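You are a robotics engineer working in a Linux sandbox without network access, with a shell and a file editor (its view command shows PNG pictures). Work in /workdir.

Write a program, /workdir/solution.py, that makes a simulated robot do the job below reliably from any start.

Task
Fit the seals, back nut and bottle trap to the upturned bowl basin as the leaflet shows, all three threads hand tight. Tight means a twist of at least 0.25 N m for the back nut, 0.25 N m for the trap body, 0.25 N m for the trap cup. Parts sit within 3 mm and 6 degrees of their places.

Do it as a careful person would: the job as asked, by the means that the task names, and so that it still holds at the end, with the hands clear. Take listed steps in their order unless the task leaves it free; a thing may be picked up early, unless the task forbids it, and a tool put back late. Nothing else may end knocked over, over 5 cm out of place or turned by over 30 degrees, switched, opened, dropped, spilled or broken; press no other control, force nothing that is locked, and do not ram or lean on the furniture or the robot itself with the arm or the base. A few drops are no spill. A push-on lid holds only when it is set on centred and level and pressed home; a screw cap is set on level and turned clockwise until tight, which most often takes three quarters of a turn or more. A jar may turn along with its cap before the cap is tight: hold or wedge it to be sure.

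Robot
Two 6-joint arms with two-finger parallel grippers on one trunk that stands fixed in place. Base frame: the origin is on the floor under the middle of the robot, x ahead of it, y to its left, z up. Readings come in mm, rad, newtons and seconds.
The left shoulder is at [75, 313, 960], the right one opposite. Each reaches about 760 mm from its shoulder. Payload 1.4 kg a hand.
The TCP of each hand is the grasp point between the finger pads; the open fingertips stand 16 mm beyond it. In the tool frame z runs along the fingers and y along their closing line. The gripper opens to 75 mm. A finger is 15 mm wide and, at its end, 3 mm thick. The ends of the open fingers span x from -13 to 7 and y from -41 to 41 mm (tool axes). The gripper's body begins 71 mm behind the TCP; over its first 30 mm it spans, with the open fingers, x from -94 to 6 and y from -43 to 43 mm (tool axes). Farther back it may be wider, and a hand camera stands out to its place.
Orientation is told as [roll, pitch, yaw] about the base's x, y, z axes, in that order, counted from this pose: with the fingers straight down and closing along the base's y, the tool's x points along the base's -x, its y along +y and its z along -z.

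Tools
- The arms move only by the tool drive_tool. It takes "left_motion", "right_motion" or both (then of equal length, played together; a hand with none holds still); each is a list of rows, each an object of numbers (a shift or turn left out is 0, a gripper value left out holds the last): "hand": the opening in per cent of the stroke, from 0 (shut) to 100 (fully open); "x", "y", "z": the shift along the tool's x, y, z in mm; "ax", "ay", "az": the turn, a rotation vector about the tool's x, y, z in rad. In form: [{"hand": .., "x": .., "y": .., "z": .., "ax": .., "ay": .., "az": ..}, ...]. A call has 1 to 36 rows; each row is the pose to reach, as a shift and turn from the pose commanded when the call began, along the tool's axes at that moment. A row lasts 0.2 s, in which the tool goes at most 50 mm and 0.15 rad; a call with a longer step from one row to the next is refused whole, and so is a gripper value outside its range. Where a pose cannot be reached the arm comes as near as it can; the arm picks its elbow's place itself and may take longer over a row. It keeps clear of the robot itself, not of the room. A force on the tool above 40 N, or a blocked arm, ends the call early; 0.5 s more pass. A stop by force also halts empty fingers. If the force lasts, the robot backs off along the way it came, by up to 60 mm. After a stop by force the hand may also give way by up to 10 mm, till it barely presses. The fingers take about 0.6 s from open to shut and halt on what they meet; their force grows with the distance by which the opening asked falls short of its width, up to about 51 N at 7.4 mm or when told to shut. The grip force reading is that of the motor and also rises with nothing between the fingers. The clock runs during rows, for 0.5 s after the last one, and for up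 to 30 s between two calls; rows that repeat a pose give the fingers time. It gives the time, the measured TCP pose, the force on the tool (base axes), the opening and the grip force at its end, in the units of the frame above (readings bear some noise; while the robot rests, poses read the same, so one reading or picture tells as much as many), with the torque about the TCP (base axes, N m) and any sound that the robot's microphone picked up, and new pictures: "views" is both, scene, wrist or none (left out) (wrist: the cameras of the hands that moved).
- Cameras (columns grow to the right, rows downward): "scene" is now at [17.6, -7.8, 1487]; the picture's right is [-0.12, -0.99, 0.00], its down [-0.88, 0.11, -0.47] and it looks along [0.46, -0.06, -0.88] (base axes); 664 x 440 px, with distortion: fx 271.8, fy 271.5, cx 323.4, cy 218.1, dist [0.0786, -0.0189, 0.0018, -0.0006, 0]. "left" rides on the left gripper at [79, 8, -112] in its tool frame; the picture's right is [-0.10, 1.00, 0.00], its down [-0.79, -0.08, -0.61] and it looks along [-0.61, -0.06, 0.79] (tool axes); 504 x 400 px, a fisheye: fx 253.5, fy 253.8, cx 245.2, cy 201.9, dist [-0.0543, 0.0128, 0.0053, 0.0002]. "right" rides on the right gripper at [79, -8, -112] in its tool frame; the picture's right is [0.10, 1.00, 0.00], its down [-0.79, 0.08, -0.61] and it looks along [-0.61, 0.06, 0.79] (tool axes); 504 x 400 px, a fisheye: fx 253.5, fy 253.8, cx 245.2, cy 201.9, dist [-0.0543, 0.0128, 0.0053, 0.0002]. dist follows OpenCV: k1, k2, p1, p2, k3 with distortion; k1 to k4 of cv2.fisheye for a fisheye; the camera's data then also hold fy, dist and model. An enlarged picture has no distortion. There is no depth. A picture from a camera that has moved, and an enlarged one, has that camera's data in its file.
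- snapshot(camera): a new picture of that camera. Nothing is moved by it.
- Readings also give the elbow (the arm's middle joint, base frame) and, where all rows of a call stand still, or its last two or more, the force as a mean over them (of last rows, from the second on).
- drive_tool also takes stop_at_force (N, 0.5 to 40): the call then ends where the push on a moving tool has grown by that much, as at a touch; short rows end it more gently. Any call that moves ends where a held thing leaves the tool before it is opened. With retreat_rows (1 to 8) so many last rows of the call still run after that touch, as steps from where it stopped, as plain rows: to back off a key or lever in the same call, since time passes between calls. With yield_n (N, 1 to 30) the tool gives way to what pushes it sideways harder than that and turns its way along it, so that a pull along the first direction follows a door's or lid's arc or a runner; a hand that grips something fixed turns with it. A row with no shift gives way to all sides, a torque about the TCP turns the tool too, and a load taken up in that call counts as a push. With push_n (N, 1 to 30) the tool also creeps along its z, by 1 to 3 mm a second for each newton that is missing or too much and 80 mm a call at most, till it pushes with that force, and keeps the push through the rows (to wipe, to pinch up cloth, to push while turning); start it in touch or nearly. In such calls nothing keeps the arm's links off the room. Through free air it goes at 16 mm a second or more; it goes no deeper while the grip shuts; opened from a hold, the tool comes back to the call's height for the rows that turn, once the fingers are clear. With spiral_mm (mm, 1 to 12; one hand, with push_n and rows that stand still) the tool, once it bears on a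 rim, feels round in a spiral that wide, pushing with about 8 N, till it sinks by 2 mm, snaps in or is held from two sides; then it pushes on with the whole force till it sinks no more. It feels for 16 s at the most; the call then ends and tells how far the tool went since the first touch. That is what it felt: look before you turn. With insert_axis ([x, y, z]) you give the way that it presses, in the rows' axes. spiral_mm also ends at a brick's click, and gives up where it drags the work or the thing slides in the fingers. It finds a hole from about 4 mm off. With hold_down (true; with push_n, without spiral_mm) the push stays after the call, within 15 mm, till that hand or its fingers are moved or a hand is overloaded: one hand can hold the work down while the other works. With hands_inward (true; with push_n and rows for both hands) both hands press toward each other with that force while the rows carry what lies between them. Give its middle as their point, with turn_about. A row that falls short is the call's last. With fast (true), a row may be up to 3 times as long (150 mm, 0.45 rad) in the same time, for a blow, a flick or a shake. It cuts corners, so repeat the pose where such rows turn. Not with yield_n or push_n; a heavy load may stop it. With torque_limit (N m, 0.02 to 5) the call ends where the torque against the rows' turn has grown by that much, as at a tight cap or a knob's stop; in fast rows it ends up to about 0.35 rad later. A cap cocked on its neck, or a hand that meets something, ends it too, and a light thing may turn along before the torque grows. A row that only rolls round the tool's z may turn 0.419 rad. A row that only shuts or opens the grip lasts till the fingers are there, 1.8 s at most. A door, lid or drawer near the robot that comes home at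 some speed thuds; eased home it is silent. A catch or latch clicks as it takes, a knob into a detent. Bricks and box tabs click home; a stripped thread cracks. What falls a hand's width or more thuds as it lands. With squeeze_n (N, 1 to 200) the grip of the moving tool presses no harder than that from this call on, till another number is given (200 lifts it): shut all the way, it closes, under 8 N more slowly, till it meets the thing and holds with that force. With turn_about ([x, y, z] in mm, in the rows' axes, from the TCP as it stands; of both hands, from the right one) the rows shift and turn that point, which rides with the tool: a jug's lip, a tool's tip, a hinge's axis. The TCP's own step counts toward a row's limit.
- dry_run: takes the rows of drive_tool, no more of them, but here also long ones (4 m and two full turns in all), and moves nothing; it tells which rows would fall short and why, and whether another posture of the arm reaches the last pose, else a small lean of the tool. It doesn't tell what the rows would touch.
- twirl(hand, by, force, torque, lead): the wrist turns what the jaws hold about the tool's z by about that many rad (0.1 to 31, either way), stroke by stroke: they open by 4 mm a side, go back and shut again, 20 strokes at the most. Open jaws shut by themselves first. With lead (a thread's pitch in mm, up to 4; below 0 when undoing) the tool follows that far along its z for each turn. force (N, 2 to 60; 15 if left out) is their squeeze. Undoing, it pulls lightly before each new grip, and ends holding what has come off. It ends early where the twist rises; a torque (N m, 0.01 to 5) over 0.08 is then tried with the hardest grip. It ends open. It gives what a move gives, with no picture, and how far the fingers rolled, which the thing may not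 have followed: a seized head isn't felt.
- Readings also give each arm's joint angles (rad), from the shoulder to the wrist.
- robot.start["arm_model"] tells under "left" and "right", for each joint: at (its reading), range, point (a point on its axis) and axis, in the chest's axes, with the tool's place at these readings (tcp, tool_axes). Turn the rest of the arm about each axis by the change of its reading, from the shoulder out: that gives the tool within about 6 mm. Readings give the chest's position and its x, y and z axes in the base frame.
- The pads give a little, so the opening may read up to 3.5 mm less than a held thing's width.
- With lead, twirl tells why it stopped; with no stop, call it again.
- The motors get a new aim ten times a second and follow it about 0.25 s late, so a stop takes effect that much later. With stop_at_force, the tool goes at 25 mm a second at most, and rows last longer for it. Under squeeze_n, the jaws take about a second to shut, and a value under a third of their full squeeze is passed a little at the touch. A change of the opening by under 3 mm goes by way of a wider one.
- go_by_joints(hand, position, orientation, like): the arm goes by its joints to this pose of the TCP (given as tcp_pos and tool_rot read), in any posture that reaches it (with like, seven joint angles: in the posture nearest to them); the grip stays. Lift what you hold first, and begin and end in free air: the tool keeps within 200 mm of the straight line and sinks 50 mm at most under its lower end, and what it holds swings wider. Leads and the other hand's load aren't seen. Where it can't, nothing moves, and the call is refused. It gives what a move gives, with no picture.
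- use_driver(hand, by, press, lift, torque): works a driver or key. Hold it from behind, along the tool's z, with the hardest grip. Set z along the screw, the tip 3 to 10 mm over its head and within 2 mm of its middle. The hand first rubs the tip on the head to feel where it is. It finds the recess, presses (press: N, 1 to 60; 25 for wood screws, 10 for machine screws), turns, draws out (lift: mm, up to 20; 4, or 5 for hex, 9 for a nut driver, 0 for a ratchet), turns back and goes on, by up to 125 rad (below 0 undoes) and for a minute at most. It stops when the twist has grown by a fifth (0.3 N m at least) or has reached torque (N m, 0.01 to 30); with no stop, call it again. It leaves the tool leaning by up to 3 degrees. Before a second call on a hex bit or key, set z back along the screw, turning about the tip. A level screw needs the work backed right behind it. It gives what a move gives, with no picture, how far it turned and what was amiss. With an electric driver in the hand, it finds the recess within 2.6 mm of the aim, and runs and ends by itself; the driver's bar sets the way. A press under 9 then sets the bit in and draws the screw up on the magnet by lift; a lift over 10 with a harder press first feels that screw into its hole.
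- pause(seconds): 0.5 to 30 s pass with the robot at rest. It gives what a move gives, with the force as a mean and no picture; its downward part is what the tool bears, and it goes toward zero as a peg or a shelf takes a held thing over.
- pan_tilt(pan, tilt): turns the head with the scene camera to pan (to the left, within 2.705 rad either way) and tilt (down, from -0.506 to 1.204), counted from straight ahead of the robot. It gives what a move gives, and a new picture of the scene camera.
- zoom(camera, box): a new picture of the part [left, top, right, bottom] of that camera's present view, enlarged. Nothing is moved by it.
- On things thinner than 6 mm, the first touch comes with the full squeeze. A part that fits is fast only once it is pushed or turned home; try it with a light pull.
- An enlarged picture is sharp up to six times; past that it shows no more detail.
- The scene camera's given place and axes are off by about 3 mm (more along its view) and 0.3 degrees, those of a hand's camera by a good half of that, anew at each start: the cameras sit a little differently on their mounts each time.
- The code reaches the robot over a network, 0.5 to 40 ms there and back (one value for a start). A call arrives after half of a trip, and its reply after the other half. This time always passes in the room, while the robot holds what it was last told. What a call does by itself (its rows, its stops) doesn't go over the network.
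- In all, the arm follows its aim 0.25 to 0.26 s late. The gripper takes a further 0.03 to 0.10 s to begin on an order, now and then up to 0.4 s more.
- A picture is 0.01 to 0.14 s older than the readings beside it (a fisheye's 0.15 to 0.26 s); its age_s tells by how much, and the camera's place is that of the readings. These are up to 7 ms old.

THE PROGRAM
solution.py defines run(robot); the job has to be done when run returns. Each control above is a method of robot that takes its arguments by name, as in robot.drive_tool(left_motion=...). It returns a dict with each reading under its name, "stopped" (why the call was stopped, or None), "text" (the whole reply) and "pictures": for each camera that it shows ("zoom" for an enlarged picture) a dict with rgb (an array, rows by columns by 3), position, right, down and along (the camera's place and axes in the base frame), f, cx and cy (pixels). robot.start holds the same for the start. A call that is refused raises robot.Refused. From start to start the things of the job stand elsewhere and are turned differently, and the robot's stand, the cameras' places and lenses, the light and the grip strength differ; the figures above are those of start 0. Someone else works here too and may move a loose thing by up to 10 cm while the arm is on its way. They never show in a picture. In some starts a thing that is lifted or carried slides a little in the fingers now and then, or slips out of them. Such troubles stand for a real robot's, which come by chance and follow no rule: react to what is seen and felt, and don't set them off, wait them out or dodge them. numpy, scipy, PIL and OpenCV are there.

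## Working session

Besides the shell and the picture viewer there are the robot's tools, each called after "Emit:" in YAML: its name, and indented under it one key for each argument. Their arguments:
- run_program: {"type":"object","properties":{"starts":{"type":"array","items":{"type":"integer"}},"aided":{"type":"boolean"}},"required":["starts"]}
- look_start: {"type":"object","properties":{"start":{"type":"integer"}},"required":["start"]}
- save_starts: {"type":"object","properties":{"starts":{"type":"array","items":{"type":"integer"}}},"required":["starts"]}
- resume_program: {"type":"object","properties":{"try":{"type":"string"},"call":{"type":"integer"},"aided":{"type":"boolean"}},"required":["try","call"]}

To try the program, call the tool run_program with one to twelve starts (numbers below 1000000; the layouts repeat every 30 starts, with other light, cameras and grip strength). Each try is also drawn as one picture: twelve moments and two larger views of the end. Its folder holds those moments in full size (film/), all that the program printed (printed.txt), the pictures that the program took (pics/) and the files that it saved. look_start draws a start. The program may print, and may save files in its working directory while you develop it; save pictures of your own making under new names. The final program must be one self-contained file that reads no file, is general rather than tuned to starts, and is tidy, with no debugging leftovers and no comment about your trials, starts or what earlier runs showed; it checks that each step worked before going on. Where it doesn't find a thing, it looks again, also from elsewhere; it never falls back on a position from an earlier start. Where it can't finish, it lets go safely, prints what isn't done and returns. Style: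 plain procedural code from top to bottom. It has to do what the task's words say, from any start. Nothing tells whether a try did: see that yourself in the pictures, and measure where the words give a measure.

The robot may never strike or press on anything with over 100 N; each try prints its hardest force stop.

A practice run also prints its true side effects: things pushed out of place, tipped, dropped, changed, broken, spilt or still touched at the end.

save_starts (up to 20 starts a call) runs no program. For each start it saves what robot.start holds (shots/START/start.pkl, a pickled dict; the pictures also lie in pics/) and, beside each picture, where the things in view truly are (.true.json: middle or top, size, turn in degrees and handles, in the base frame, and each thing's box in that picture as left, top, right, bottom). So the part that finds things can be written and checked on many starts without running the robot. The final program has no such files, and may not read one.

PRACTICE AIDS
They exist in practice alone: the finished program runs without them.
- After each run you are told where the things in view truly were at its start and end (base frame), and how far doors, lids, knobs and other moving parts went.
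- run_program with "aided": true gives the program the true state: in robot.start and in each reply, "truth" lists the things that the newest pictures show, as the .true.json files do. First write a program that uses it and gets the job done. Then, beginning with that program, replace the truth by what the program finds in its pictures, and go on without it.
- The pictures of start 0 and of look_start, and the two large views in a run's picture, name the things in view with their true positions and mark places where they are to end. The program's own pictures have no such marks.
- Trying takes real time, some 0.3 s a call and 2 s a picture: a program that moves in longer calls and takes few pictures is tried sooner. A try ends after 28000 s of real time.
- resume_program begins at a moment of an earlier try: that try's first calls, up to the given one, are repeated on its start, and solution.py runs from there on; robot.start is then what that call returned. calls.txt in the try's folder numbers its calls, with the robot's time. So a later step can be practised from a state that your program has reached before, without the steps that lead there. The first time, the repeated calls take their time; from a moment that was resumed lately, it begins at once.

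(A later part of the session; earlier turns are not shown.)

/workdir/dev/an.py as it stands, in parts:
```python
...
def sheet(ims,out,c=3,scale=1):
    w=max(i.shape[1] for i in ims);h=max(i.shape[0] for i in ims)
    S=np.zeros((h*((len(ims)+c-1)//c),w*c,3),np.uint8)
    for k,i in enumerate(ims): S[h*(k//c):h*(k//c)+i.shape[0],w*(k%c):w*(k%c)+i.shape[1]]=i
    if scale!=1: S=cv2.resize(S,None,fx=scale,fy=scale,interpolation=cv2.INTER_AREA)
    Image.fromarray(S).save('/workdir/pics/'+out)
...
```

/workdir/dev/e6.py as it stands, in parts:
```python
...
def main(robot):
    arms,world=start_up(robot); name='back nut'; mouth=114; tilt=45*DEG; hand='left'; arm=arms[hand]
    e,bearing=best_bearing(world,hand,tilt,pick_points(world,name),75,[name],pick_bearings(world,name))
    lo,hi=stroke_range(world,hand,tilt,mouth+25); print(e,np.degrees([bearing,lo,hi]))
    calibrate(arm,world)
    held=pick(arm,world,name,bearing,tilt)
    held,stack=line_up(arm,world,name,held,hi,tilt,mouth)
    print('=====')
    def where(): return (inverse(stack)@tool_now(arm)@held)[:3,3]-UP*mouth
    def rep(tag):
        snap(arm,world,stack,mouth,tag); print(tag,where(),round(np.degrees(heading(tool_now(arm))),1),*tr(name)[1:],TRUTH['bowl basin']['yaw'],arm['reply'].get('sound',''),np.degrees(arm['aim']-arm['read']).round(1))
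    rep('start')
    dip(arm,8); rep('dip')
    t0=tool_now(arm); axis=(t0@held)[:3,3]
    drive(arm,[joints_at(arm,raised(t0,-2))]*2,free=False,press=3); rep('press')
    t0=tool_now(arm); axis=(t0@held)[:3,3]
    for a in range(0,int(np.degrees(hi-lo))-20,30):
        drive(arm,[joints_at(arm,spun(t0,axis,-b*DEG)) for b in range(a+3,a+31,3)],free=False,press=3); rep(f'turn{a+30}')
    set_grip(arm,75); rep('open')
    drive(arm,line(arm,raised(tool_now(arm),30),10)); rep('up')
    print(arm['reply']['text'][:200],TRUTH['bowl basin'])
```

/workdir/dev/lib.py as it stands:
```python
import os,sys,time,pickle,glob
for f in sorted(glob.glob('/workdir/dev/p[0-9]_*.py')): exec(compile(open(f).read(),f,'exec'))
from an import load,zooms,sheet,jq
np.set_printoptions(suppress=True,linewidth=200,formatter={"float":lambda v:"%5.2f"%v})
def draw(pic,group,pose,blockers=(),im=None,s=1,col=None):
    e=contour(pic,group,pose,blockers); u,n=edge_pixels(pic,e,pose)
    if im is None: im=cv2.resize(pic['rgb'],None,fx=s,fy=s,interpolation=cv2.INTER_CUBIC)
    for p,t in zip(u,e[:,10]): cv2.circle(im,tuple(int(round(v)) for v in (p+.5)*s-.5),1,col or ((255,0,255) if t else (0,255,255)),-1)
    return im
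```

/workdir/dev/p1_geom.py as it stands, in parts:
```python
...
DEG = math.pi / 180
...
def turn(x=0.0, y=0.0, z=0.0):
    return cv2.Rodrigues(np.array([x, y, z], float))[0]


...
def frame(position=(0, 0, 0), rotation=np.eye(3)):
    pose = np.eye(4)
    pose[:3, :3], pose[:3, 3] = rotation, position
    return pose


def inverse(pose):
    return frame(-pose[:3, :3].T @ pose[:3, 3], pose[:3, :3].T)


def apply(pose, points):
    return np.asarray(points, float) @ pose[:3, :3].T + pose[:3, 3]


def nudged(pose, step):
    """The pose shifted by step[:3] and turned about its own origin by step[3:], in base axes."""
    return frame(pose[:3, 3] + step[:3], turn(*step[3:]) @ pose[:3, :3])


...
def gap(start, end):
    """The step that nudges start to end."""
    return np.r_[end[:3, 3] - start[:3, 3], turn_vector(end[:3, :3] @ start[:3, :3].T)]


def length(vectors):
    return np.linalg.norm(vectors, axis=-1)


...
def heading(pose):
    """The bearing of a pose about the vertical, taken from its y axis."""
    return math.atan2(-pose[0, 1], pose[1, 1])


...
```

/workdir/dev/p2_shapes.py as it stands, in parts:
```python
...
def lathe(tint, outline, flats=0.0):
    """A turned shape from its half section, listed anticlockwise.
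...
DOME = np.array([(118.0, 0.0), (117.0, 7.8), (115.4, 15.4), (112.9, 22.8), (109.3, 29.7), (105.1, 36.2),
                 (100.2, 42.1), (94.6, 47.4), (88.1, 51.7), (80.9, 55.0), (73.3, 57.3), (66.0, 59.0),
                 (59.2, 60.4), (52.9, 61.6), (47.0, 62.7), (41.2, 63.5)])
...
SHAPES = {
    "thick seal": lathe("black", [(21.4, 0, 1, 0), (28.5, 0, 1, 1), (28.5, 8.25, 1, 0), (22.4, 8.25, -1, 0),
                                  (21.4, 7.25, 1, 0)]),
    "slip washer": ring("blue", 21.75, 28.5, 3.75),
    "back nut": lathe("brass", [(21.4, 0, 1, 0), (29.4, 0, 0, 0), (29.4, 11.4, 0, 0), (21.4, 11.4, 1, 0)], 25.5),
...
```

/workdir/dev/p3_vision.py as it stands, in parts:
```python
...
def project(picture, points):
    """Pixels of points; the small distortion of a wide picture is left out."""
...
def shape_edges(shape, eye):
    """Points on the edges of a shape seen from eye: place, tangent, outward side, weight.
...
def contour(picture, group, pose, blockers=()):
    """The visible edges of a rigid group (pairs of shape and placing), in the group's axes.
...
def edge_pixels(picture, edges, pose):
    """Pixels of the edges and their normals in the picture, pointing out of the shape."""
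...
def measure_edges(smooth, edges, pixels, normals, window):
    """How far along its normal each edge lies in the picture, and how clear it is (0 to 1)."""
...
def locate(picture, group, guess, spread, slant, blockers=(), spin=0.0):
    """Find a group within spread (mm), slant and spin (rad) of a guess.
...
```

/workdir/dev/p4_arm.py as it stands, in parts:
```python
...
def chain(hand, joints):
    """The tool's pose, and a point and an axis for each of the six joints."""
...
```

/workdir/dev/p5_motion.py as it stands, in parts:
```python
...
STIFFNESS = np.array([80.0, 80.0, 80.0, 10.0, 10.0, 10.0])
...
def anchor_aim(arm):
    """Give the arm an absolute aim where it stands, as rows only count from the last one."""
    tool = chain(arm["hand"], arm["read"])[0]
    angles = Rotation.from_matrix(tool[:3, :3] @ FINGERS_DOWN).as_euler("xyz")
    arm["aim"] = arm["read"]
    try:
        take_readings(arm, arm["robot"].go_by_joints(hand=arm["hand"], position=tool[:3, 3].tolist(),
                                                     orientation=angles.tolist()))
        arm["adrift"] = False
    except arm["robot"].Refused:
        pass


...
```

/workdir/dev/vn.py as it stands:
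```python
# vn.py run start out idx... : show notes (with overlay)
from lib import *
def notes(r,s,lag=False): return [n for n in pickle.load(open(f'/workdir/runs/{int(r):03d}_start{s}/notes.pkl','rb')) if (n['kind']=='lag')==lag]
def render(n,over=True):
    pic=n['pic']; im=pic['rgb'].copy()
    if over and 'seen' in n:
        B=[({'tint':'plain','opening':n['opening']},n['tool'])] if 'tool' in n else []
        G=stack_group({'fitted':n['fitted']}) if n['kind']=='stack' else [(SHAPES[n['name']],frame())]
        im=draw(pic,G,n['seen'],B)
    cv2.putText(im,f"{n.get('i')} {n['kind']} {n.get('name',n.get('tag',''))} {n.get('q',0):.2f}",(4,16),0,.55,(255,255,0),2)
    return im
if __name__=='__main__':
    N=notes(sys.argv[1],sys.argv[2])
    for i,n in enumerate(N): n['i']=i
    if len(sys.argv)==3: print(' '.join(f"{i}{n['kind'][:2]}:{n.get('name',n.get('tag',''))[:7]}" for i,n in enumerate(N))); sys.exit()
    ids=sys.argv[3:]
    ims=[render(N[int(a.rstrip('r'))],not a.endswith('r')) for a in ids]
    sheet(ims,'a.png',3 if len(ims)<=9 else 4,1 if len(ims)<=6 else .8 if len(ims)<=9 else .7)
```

```bash
cd /workdir/dev; cat > bundle.py <<'E'
from vn import *
from scipy.spatial import cKDTree
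I4=np.eye(4)
def dome(d):
    from scipy.interpolate import CubicSpline
    A=np.radians([0,8,16,26,38,50,60]); rr=CubicSpline(A,[118]+[d[f'r{i}'] for i in range(1,7)])
    return [(rr(a)*math.cos(a),rr(a)*math.sin(a),-1,0.4) for a in np.radians(np.linspace(0,57,16))]
_a=np.arctan2(DOME[:,1],DOME[:,0]); _r=length(DOME)
MK={
'basin':(dict(ro=20.7,ri=16.3,c=1.2,cz=1.2,ci=1.,h=40.,rb=43.,rl=44.5,hb=8,**{f'r{i+1}':float(np.interp(np.radians(a),_a,_r)) for i,a in enumerate([8,16,26,38,50,60])}),
  lambda d:[(lathe('white',[(0,0,0,0)]+dome(d)+[(0,64,0,0)]),I4),
   (lathe('plain',[(0,0,0,0),(d['rl'],0,0.5,0),(d['rb'],d['hb'],0.5,0),(0,d['hb'],0,0)]),frame((0,0,114-d['h']-d['hb']))),
   (lathe('brass',[(d['ri'],0,0,0),(d['ro'],0,1,1),(d['ro'],d['h']-d['cz'],0.5,0),(d['ro']-d['c'],d['h'],1,0),(d['ri']+d['ci'],d['h'],0,0),(d['ri'],d['h']-d['ci'],1,0)]),frame((0,0,114-d['h'])))]),
'thick seal':(dict(ri=21.4,h=8.7,c=1.,z0=0.2,ro=28.5),lambda d:[(lathe('black',[(d['ri'],d['z0'],1,0),(d['ro'],d['z0'],1,1),(d['ro'],d['h'],0.5,0),(d['ri']+d['c'],d['h'],-1,0),(d['ri'],d['h']-d['c'],0.5,0)]),I4)]),
'slip washer':(dict(ri=21.75,h=3.9,z0=.1,ro=28.5),lambda d:[(lathe('blue',[(d['ri'],d['z0'],1,0),(d['ro'],d['z0'],1,1),(d['ro'],d['h'],1,0),(d['ri'],d['h'],1,0)]),I4)]),
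'back nut':(dict(ri=21.4,h=11.4),lambda d:[(lathe('brass',[(d['ri'],0,1,0),(29.4,0,0,0),(29.4,d['h'],0,0),(d['ri'],d['h'],1,0)],25.5),frame((0,0,.3)))]),
}
def view(pic,stack,parts,fing=None):
    "parts: name -> (relative pose, sigma[6])"
    return dict(pic=pic,stack=stack,parts={n:[p.copy(),p.copy(),np.array(s,float)] for n,(p,s) in parts.items()},fing=fing or [],smooth=cv2.GaussianBlur(pic['rgb'].astype(np.float32),(0,0),.8))
FREE=[5,5,5,.2,.2,.2]; LOOSE=[.4,.4,.03,.002,.002,.01]; THREAD=[.03,.03,3,.002,.002,.3]
def fing(n): return [({'tint':'plain','opening':n['opening']},n['tool'])]
def bodies(v,G):
    B={'basin':v['stack']} if v['stack'] is not None else {}
    for n,p in v['parts'].items(): B[n]=(v['stack'] if v['stack'] is not None else I4)@p[0]
    return B
def solve(V,D,fixed=(),iters=8,win=(5,4,3,3,2,2,2,2,2,2,2,2),prior=3.):
    keys=[(n,k) for n in D for k in D[n] if (n,k) not in fixed and n not in fixed]
    for it in range(iters):
        G={n:MK[n][1](D[n]) for n in D}; G2={(n,k):MK[n][1]({**D[n],k:D[n][k]+.05}) for n,k in keys}
        A=np.zeros((len(keys),)*2); b=np.zeros(len(keys)); back=[]
        for v in V:
            pic=v['pic']; B=bodies(v,G); names=list(B); nl=6*len(names); rows=[];offs=[];ws=[];hit=[];wt=[]
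            for i,n in enumerate(names):
                others=[(s,B[m]@p) for m in names if m!=n for s,p in G[m]]+v['fing']
                e=contour(pic,G[n],B[n],others)
                if len(e)<3: continue
                u,nr=edge_pixels(pic,e,B[n]); off,cl=measure_edges(v['smooth'],e,u,nr,win[it])
                P=apply(B[n],e[:,:3]); J=np.zeros((len(e),nl+len(keys)))
                for k,dl in enumerate(np.eye(6)*.002):
                    if v['stack'] is not None: J[:,k]=((project(pic,apply(nudged(v['stack'],dl)@inverse(v['stack']),P))-u)*nr).sum(1)/.002
                    if n!='basin': J[:,6*i+k]=((project(pic,apply(nudged(B[n],dl),e[:,:3]))-u)*nr).sum(1)/.002
                def allpts(g): 
                    out=[]
                    for s,p in g:
                        x=shape_edges(s,apply(inverse(B[n]@p),np.array(pic['position'],float))); out.append(apply(p,x[:,:3]))
                    return np.vstack(out)
                for j,(m,k) in enumerate(keys):
                    if m!=n or it<2: continue
                    Q=allpts(G2[m,k]); dist,ix=cKDTree(Q).query(e[:,:3])
                    x=((project(pic,apply(B[n],Q[ix]))-u)*nr).sum(1)/.05; x[(dist>1.2)|(abs(x)>9)]=0; J[:,nl+j]=x
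                rows.append(J); offs.append(off); ws.append(cl*e[:,9]/(1+(off/(.4*win[it]))**2)/4); hit.append(np.minimum(1,cl/.6)/(1+(off/.85)**4)); wt.append(e[:,9])
            J=np.vstack(rows); off=np.concatenate(offs); w=np.concatenate(ws); v['q']=np.average(np.concatenate(hit),weights=np.concatenate(wt))
            H=J.T@(J*w[:,None]); r=J.T@(w*off); H[:nl,:nl]+=np.diag(np.tile([.01,.01,.01,30,30,300],len(names)))
            for i,n in enumerate(names):
                if n!='basin':
                    p,p0,s=v['parts'][n]; H[6*i:6*i+6,6*i:6*i+6]+=np.diag(s**-2.); r[6*i:6*i+6]+=gap(p,p0)/s**2
            X=np.linalg.solve(H[:nl,:nl],np.c_[H[:nl,nl:],r[:nl]]); back.append(X)
            if v['q']>.4: A+=H[nl:,nl:]-H[nl:,:nl]@X[:,:-1]; b+=r[nl:]-H[nl:,:nl]@X[:,-1]
        st=np.linalg.solve(A+np.eye(len(keys))*prior,b)
        for (n,k),x in zip(keys,st): D[n][k]+=x
        for v,X in zip(V,back):
            x=X[:,-1]-X[:,:-1]@st; names=list(bodies(v,G))
            if v['stack'] is not None: v['stack']=nudged(v['stack'],x[:6])
            for i,n in enumerate(names):
                if n!='basin': v['parts'][n][0]=nudged(v['parts'][n][0],x[6*i:6*i+6])
    for n in D: print(n,{k:round(float(x),2) for k,x in D[n].items()})
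    print('q',np.array([v['q'] for v in V]))
def show(V,D,ids):
    G={n:MK[n][1](D[n]) for n in D}; ims=[]
    for i in ids:
        v=V[i]; B=bodies(v,G); ims.append(draw(v['pic'],[(s,B[m]@p) for m in B for s,p in G[m]],I4,v['fing']))
    sheet(ims,'a.png',3)
E
cat > b1.py <<'E'
from bundle import *
D={n:dict(MK[n][0]) for n in MK}; V=[]
def G(n): return MK[n][1](D[n])
for r,s in [(13,7),(13,3),(15,7),(15,0),(10,3),(10,7),(8,3),(8,7)]:
    for n in notes(r,s):
        if n['kind']=='stack' and not n.get('fitted') and not n.get('blockers') and n['q']>.6: V.append(view(n['pic'],n['seen'],{},fing(n)))
print(len(V))
for s in (7,0):
    N=notes(15,s); held=[n for n in N if n['kind']=='held'][-1]; held=inverse(held['tool'])@held['seen']
    for n in N:
        if n['kind']=='snap' and n['tag'] in('turn30','turn60','turn90'): nut=n['tool']@held
        if n['kind']=='snap' and n['tag'] in('turn30','turn60','turn90','open','up'):
            rel=frame((0,0,93.5),turn(z=heading(nut)))
            st,q,_=locate(n['pic'],G('basin')+[(G('back nut')[0][0],rel)],n['stack'],10,2*DEG,fing(n),0)
            V.append(view(n['pic'],st,{'back nut':(rel,THREAD)},fing(n)))
N=notes(13,7); n2=len(V)
for i in (18,32,22,26,36,40):
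    n=N[i]; parts={'thick seal':(frame((0,0,74)),LOOSE)}
    if i>=32: parts['slip washer']=(frame((0,0,83)),LOOSE)
    if n['kind']=='snap': st,q,_=locate(n['pic'],G('basin')+[(G(m)[0][0],p[0]) for m,p in parts.items()],n['stack'],6,2*DEG,fing(n),0)
    else: st=n['seen']; parts[N[i+1]['name']]=(inverse(st)@N[i+1]['seen'],FREE)
    V.append(view(n['pic'],st,parts,fing(n)))
t=time.time(); solve(V,D,[('thick seal','ro'),('slip washer','ro'),('basin','h')],10); print(time.time()-t)
for v in V[n2-10:]: print({n:p[0][:3,3] for n,p in v['parts'].items()})
show(V,D,[0,n2-7,n2-1,n2,n2+1,n2+5])
E
rm -f ../pics/a.png; python3 b1.py
```

```text
12
basin {'ro': 20.73, 'ri': 16.19, 'c': 1.14, 'cz': 2.04, 'ci': 0.96, 'h': 40.0, 'rb': 43.08, 'rl': 44.73, 'hb': 6.63, 'r1': 114.92, 'r2': 112.54, 'r3': 105.85, 'r4': 96.05, 'r5': 83.6, 'r6': 75.22}
thick seal {'ri': 21.39, 'h': 8.61, 'c': 1.28, 'z0': -0.5, 'ro': 28.5}
slip washer {'ri': 22.03, 'h': 4.17, 'z0': 0.28, 'ro': 28.5}
back nut {'ri': 21.6, 'h': 11.6}
q [ 0.83  0.80  0.86  0.87  0.83  0.86  0.83  0.80  0.87  0.84  0.82  0.86  0.75  0.75  0.75  0.78  0.81  0.77  0.79  0.80  0.81  0.78  0.74  0.81  0.85  0.84  0.82  0.81]
48.84034967422485
{'back nut': array([-0.00, -0.00, 93.68])}
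{'back nut': array([ 0.00,  0.00, 93.53])}
{'back nut': array([ 0.00,  0.00, 93.31])}
{'back nut': array([-0.00, -0.00, 93.21])}
{'back nut': array([-0.00, -0.00, 93.16])}
{'back nut': array([-0.00, -0.00, 93.70])}
{'back nut': array([-0.00,  0.00, 93.53])}
{'back nut': array([-0.00,  0.00, 93.35])}
{'back nut': array([ 0.00, -0.00, 93.30])}
{'back nut': array([-0.00, -0.00, 93.19])}
{'thick seal': array([ 0.21,  0.64, 74.00])}
{'thick seal': array([ 0.06,  0.37, 74.00]), 'slip washer': array([ 0.35, -0.01, 83.00])}
{'thick seal': array([ 0.10,  0.38, 74.00]), 'slip washer': array([-4.26, -5.31, 132.96])}
{'thick seal': array([ 0.07,  0.38, 74.00]), 'slip washer': array([ 2.43, -1.13, 119.77])}
{'thick seal': array([ 0.06,  0.38, 74.00]), 'slip washer': array([ 0.35, -0.01, 83.00]), 'back nut': array([-2.18,  1.49, 132.06])}
{'thick seal': array([ 0.06,  0.38, 74.00]), 'slip washer': array([ 0.29,  0.05, 83.00]), 'back nut': array([ 2.35, -1.80, 116.55])}
```

View /workdir/pics/a.png

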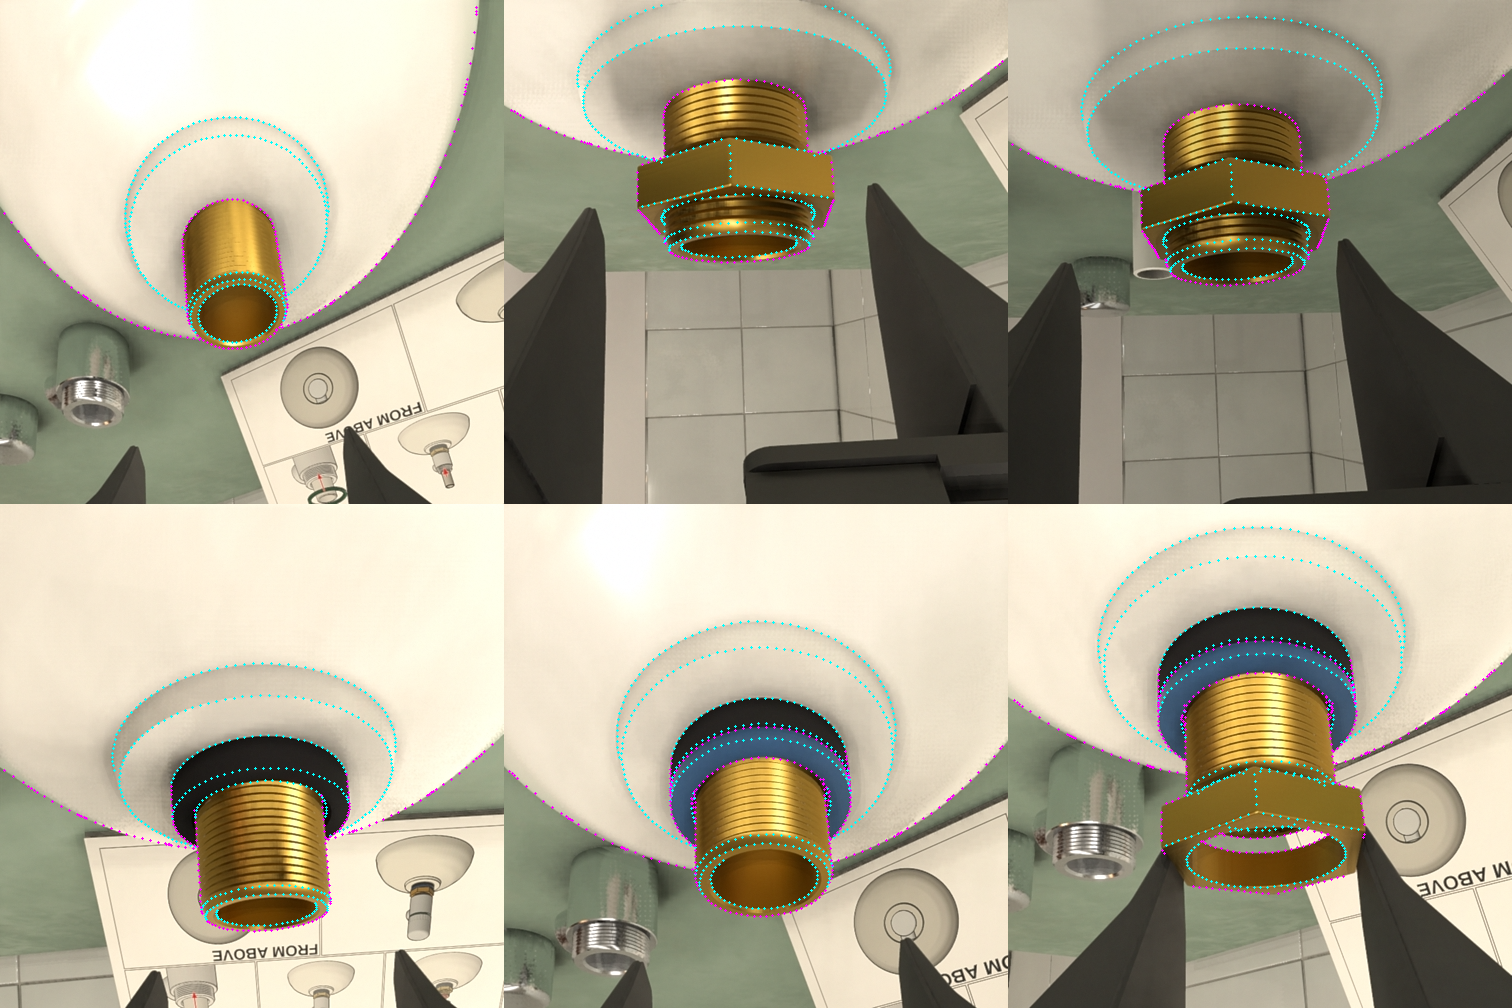

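```bash
cd /workdir/dev; python3 - <<'E'
from bundle import *
d={'r1': 114.92, 'r2': 112.54, 'r3': 105.85, 'r4': 96.05, 'r5': 83.6, 'r6': 75.22}
print([(round(r,1),round(z,1)) for r,z,_,_ in [tuple(map(float,x)) for x in dome(d)]])
E
cat reach.py | head -30; python3 reach.py
```

```text
[(118.0, 0.0), (115.9, 7.7), (114.0, 15.2), (111.9, 22.6), (108.9, 29.6), (104.9, 36.1), (99.8, 42.0), (94.2, 47.2), (88.4, 51.9), (82.2, 55.9), (75.7, 59.1), (68.8, 61.5), (61.7, 63.0), (54.8, 63.9), (48.2, 64.4), (42.1, 64.8)]
from kin import *
import json,pickle
def truth(s):
    d={}
    for c in ['scene','left','right']:
        for t in json.load(open(f'../shots/{s}/pics/000_{c}.true.json'))['things']: d[t['name']]=np.array(t['centre'])
    return d
def ok(h,p,az,t,m=8):
    q,marg=ik(h,np.array(p,float),toolR(az,t))
    return marg>m and (q>LO+0.03).all() and (q<HI-0.03).all()
def mintilt(h,p):
    for t in range(0,90,2):
        for tt in (t,-t):
          if any(ok(h,p,math.radians(a),math.radians(tt)) for a in range(-180,180,10)): return tt
    return 99
if __name__=='__main__':
  B={1:(535,-150),2:(585,-200),9:(535,-200),13:(585,0),19:(535,-150),27:(535,-50)}
  for s in range(30):
    d=truth(s); b=d.get('bowl basin',None); b=B[s] if b is None else b[:2]
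    o=f'{s:2d} basin {int(b[0])},{int(b[1]):4d} L850:{mintilt("left",[*b,850]):3d} R850:{mintilt("right",[*b,850]):3d} R990:{mintilt("right",[*b,990]):3d} |'
    for n,z in [('thick seal',740),('slip washer',750),('back nut',740),('stepped washer',750),('cup seal',750),('trap body',760),('dip tube',770),('trap cup',765)]:
        p=[*d[n][:2],z]; o+=f' {n[:2]+n.split()[1][0]} {mintilt("left",p):3d}/{mintilt("right",p):3d}'
    print(o)
 0 basin 535, -50 L850:-28 R850: -4 R990:-28 | ths   0/ 99 slw   0/ 68 ban  26/ 99 stw   0/ 44 cus   0/ 28 trb  34/  0 dit  60/  0 trc  99/  0
 1 basin 535,-150 L850: 44 R850:  0 R990:-16 | ths  38/ 99 slw   0/ 46 ban   0/  0 stw   0/ 32 cus   0/ 22 trb  99/  0 dit  99/ 30 trc  99/  0
 2 basin 585,-200 L850: 66 R850: -2 R990:-28 | ths   0/ 58 slw   0/ 34 ban  30/ 34 stw   0/ -4 cus   0/  0 trb  99/  0 dit  99/  0 trc  99/ 58
 3 basin 535,-100 L850: 36 R850:  0 R990:-20 | ths   0/ 40 slw   0/ 52 ban  30/ 50 stw   0/ 36 cus   0/-16 trb  99/ -2 dit  99/  0 trc  58/  0
 4 basin 535,-100 L850: 36 R850:  0 R990:-20 | ths  -8/ 99 slw   0/ 40 ban  28/ 62 stw   0/ 34 cus   0/ 30 trb  99/  0 dit  74/  0 trc  56/  0
 5 basin 535,-100 L850: 36 R850:  0 R990:-20 | ths  28/ 60 slw   0/ 80 ban  38/ 99 stw   0/ 46 cus   0/ 28 trb  99/  0 dit  99/  0 trc  54/  0
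 6 basin 585,-150 L850: 54 R850:-12 R990:-30 | ths  32/ 66 slw   0/ 38 ban   0/ 66 stw   0/ 24 cus   0/  0 trb  99/  0 dit  78/  0 trc  99/ 34
 7 basin 535, -50 L850:-28 R850: -4 R990:-28 | ths  32/ 99 slw   0/ 72 ban   0/ 32 stw   0/ 48 cus   0/ 34 trb  82/  0 dit  38/  0 trc  99/  0
 8 basin 585,-100 L850: 46 R850:-16 R990: 36 | ths  46/ 99 slw   0/ 99 ban   0/ 40 stw   0/ 72 cus   0/ 46 trb  99/  0 dit  99/  0 trc  99/-12
 9 basin 535,-200 L850: 54 R850:  0 R990:-12 | ths   0/-14 slw   0/ 34 ban  28/ 48 stw   0/-14 cus   0/  0 trb  28/  0 dit  99/  0 trc  99/ -2
10 basin 535,-150 L850: 44 R850:  0 R990:-16 | ths   0/ 72 slw   0/-14 ban  40/ 66 stw   0/  0 cus   0/  0 trb  99/  0 dit  99/-18 trc  99/ 26
11 basin 535,-200 L850: 54 R850:  0 R990:-12 | ths   0/ 99 slw   0/ -8 ban  34/ 99 stw   0/  0 cus   0/  0 trb  99/  0 dit  99/  0 trc  99/-12
12 basin 535,-100 L850: 36 R850:  0 R990:-20 | ths   0/  0 slw   0/ 76 ban   0/ 22 stw   0/ 50 cus   0/ 36 trb  99/  0 dit  66/  0 trc  99/  0
13 basin 585,   0 L850: 34 R850: 34 R990: 44 | ths   0/ 99 slw -12/ 99 ban  54/ 99 stw   0/ 99 cus   0/ 58 trb  70/  0 dit  28/  0 trc  99/ 40
14 basin 585,-150 L850: 54 R850:-12 R990:-30 | ths   0/ 99 slw   0/ 58 ban  44/ 99 stw   0/ 40 cus   0/-20 trb  99/  0 dit  99/ 34 trc  99/  0
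15 basin 535, -50 L850:-28 R850: -4 R990:-28 | ths  34/ 99 slw   0/ 62 ban   0/ 44 stw   0/ 42 cus   0/ 26 trb  99/  0 dit  56/  0 trc  70/  0
16 basin 535,-100 L850: 36 R850:  0 R990:-20 | ths   0/ 54 slw   0/ 99 ban  46/ 99 stw   0/ 66 cus   0/ 52 trb  68/  0 dit  70/  0 trc -16/  0
17 basin 535, -50 L850:-28 R850: -4 R990:-28 | ths  58/ 99 slw   0/ 99 ban   0/ 68 stw   0/ 50 cus   0/ 32 trb  99/  0 dit  72/  0 trc  99/  0
18 basin 535,   0 L850:-14 R850:-14 R990: 36 | ths   0/-12 slw   0/ 99 ban -14/ 99 stw   0/ 70 cus   0/ 48 trb  34/  0 dit  40/  0 trc  99/  0
19 basin 535,-150 L850: 44 R850:  0 R990:-16 | ths  36/ 99 slw   0/ 50 ban   0/  0 stw   0/ 34 cus   0/-12 trb  99/  0 dit  99/ 28 trc  99/ 26
20 basin 535, -50 L850:-28 R850: -4 R990:-28 | ths  38/ 99 slw   0/ 56 ban  26/ 99 stw   0/ 40 cus   0/ 28 trb  99/  0 dit  44/  0 trc  70/  0
21 basin 535,-100 L850: 36 R850:  0 R990:-20 | ths  -6/ 68 slw   0/ 60 ban   0/  0 stw   0/ 44 cus   0/ 32 trb  99/  0 dit  99/  0 trc  80/  0
22 basin 535, -50 L850:-28 R850: -4 R990:-28 | ths -12/ 64 slw   0/ 64 ban   0/ 58 stw   0/ 40 cus   0/ 24 trb  50/  0 dit  99/  0 trc  99/  0
23 basin 535,-100 L850: 36 R850:  0 R990:-20 | ths   0/ 68 slw   0/ 44 ban -22/ 99 stw   0/-24 cus   0/  0 trb  68/  0 dit  99/  0 trc  99/-12
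24 basin 535,-100 L850: 36 R850:  0 R990:-20 | ths  34/ 54 slw   0/ 46 ban   0/ 42 stw   0/ 34 cus   0/-20 trb  66/  0 dit  99/ 34 trc  99/  0
25 basin 535,-200 L850: 54 R850:  0 R990:-12 | ths   0/  0 slw   0/ 28 ban  36/ 99 stw   0/ -2 cus   0/  0 trb  99/ 22 dit  99/  0 trc  99/  0
26 basin 535,-100 L850: 36 R850:  0 R990:-20 | ths  -2/ 48 slw   0/ 44 ban  -2/  0 stw   0/ 32 cus   0/-16 trb  99/  0 dit  64/  0 trc  99/  0
27 basin 535, -50 L850:-28 R850: -4 R990:-28 | ths   0/ 99 slw   0/ 66 ban   0/ 54 stw   0/ 44 cus   0/ 26 trb  60/  0 dit  68/  0 trc  99/  0
28 basin 585,   0 L850: 34 R850: 34 R990: 44 | ths  36/ 99 slw   0/ 99 ban   0/  0 stw   0/ 99 cus   0/ 58 trb  62/  0 dit  46/  0 trc  99/ 44
29 basin 520,  25 L850: -2 R850: 24 R990: 36 | ths   0/ 30 slw   0/ 24 ban   0/  0 stw   0/  0 cus   0/  0 trb  99/ 44 dit   0/  0 trc  99/ 36
```

```bash
cd /workdir/dev; cat > k2.py <<'E'
from vn import *
R=[]
for s in (7,0):
    for n in notes(15,s,True):
        if n['hand']!='left' or n['call']<5: continue
        tool,P,A=chain('left',n['read']); F=np.array(n['F']); M=np.array(n['M'])
        tau=((np.cross(tool[:3,3]-P,F)/1000+M)*A).sum(1)
        R.append(np.r_[n['aim']-n['read'],tau,n['call']])
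R=np.array(R)
for j in range(6):
    x=R[:,j];y=R[:,6+j]; ok=abs(x)<4*DEG
    c=np.polyfit(x[ok],y[ok],1); print(j,c,np.std(y[ok]-np.polyval(c,x[ok])),np.std(y[ok]))
np.set_printoptions(formatter={"float":lambda v:"%5.2f"%v})
for r in R[30:52]: print(int(r[12]),np.degrees(r[:6]),np.degrees(-r[6:12]/STIFFNESS))
E
python3 k2.py
```

```text
0 [-58.89  0.01] 0.5802191549056348 0.6003642290958504
1 [-19.43  0.40] 0.9417430300530287 0.9760029943918633
2 [-38.87  0.24] 1.2534226683848995 1.3060257983948382
3 [-2.74  0.22] 0.9693742546464775 0.9699628363147518
4 [ 1.97  0.08] 0.22339356953657608 0.22408264315229123
5 [-14.17 -0.01] 0.15011381499566676 0.17812624808030816
47 [ 0.18  1.52 -0.42 -0.61 -0.52 -0.25] [-0.05  0.49  0.02 -1.94  0.79 -0.66]
49 [ 0.18  2.79  1.24  0.54  0.56 -0.24] [ 0.10  3.28  1.94  3.89  1.40  0.53]
51 [ 0.23 -2.28  1.35  2.16  0.64  1.08] [ 0.62  0.21  2.09 12.18 -1.98  1.53]
53 [ 0.60  0.45 -0.75  4.39  1.07  1.31] [ 0.49 -1.82 -1.75 -7.38 -0.57  0.99]
55 [ 0.94  1.19 -1.72  3.86  1.80  1.14] [ 1.55 -1.53 -1.97 -10.66 -2.37  2.62]
57 [ 0.25  1.08 -0.57  0.77  0.77  0.63] [ 0.66 -0.22 -1.00 -7.31 -1.93  1.68]
59 [ 0.18 -0.72 -0.70  0.59  0.23  0.27] [ 0.45 -1.14 -1.46 -7.92 -0.64  0.96]
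6 [-0.04 -0.09  0.54 -0.75 -0.23 -0.23] [-0.01  0.26  0.16  0.12 -0.13 -0.23]
9 [ 0.15 -0.91  0.35 -0.43  0.60  0.31] [ 0.00  0.04  0.29  1.69  0.61 -0.19]
11 [-0.05  0.59 -0.53  0.33 -0.55 -0.28] [-0.48 -0.31 -0.52 -3.28  0.91 -0.75]
13 [-0.05  0.59 -0.53  0.33 -0.55 -0.28] [-0.25 -0.31 -0.45 -2.70  0.36 -0.78]
14 [-0.06  0.60  0.13 -0.40  0.52  0.06] [-0.31 -0.09 -0.29 -2.25  0.63  0.46]
16 [-0.16  1.11 -0.87  0.33  0.30  0.03] [-0.07  0.44  0.22  0.16 -0.15  0.03]
18 [-0.16  1.00 -1.18  0.30 -0.45  0.44] [ 0.05 -0.25 -0.58 -4.00 -0.85  1.11]
19 [-0.27  0.61  0.25  0.30 -0.27  0.19] [ 0.69  0.41 -0.30 -3.67 -2.84  1.07]
20 [-0.16  0.44  0.23 -0.33  0.46  0.13] [ 0.38 -0.34 -0.95 -6.52 -1.56  1.50]
21 [-0.16  0.44  0.15 -0.51  0.49  0.13] [-0.29  0.93  0.89  3.77  0.74 -0.39]
22 [-0.16  0.44  0.15 -0.12  0.32  0.13] [ 0.01 -0.35 -0.48 -2.76  0.09  0.59]
23 [-0.16  0.44  0.26 -0.29  0.32  0.13] [ 0.98 -1.24 -2.21 -13.46 -3.31  2.44]
24 [-0.04 -0.87 -1.10  0.38  0.28  0.02] [-0.58 -0.34  0.44  4.85  2.49 -1.29]
26 [ 0.12  0.16 -1.20 -0.49 -0.74 -0.28] [ 0.32 -0.07  0.17  1.51 -1.26 -0.25]
28 [ 0.33  0.24  0.30 -1.09  0.15 -0.22] [-0.04 -0.44 -0.41 -1.98 -0.14 -0.47]
```

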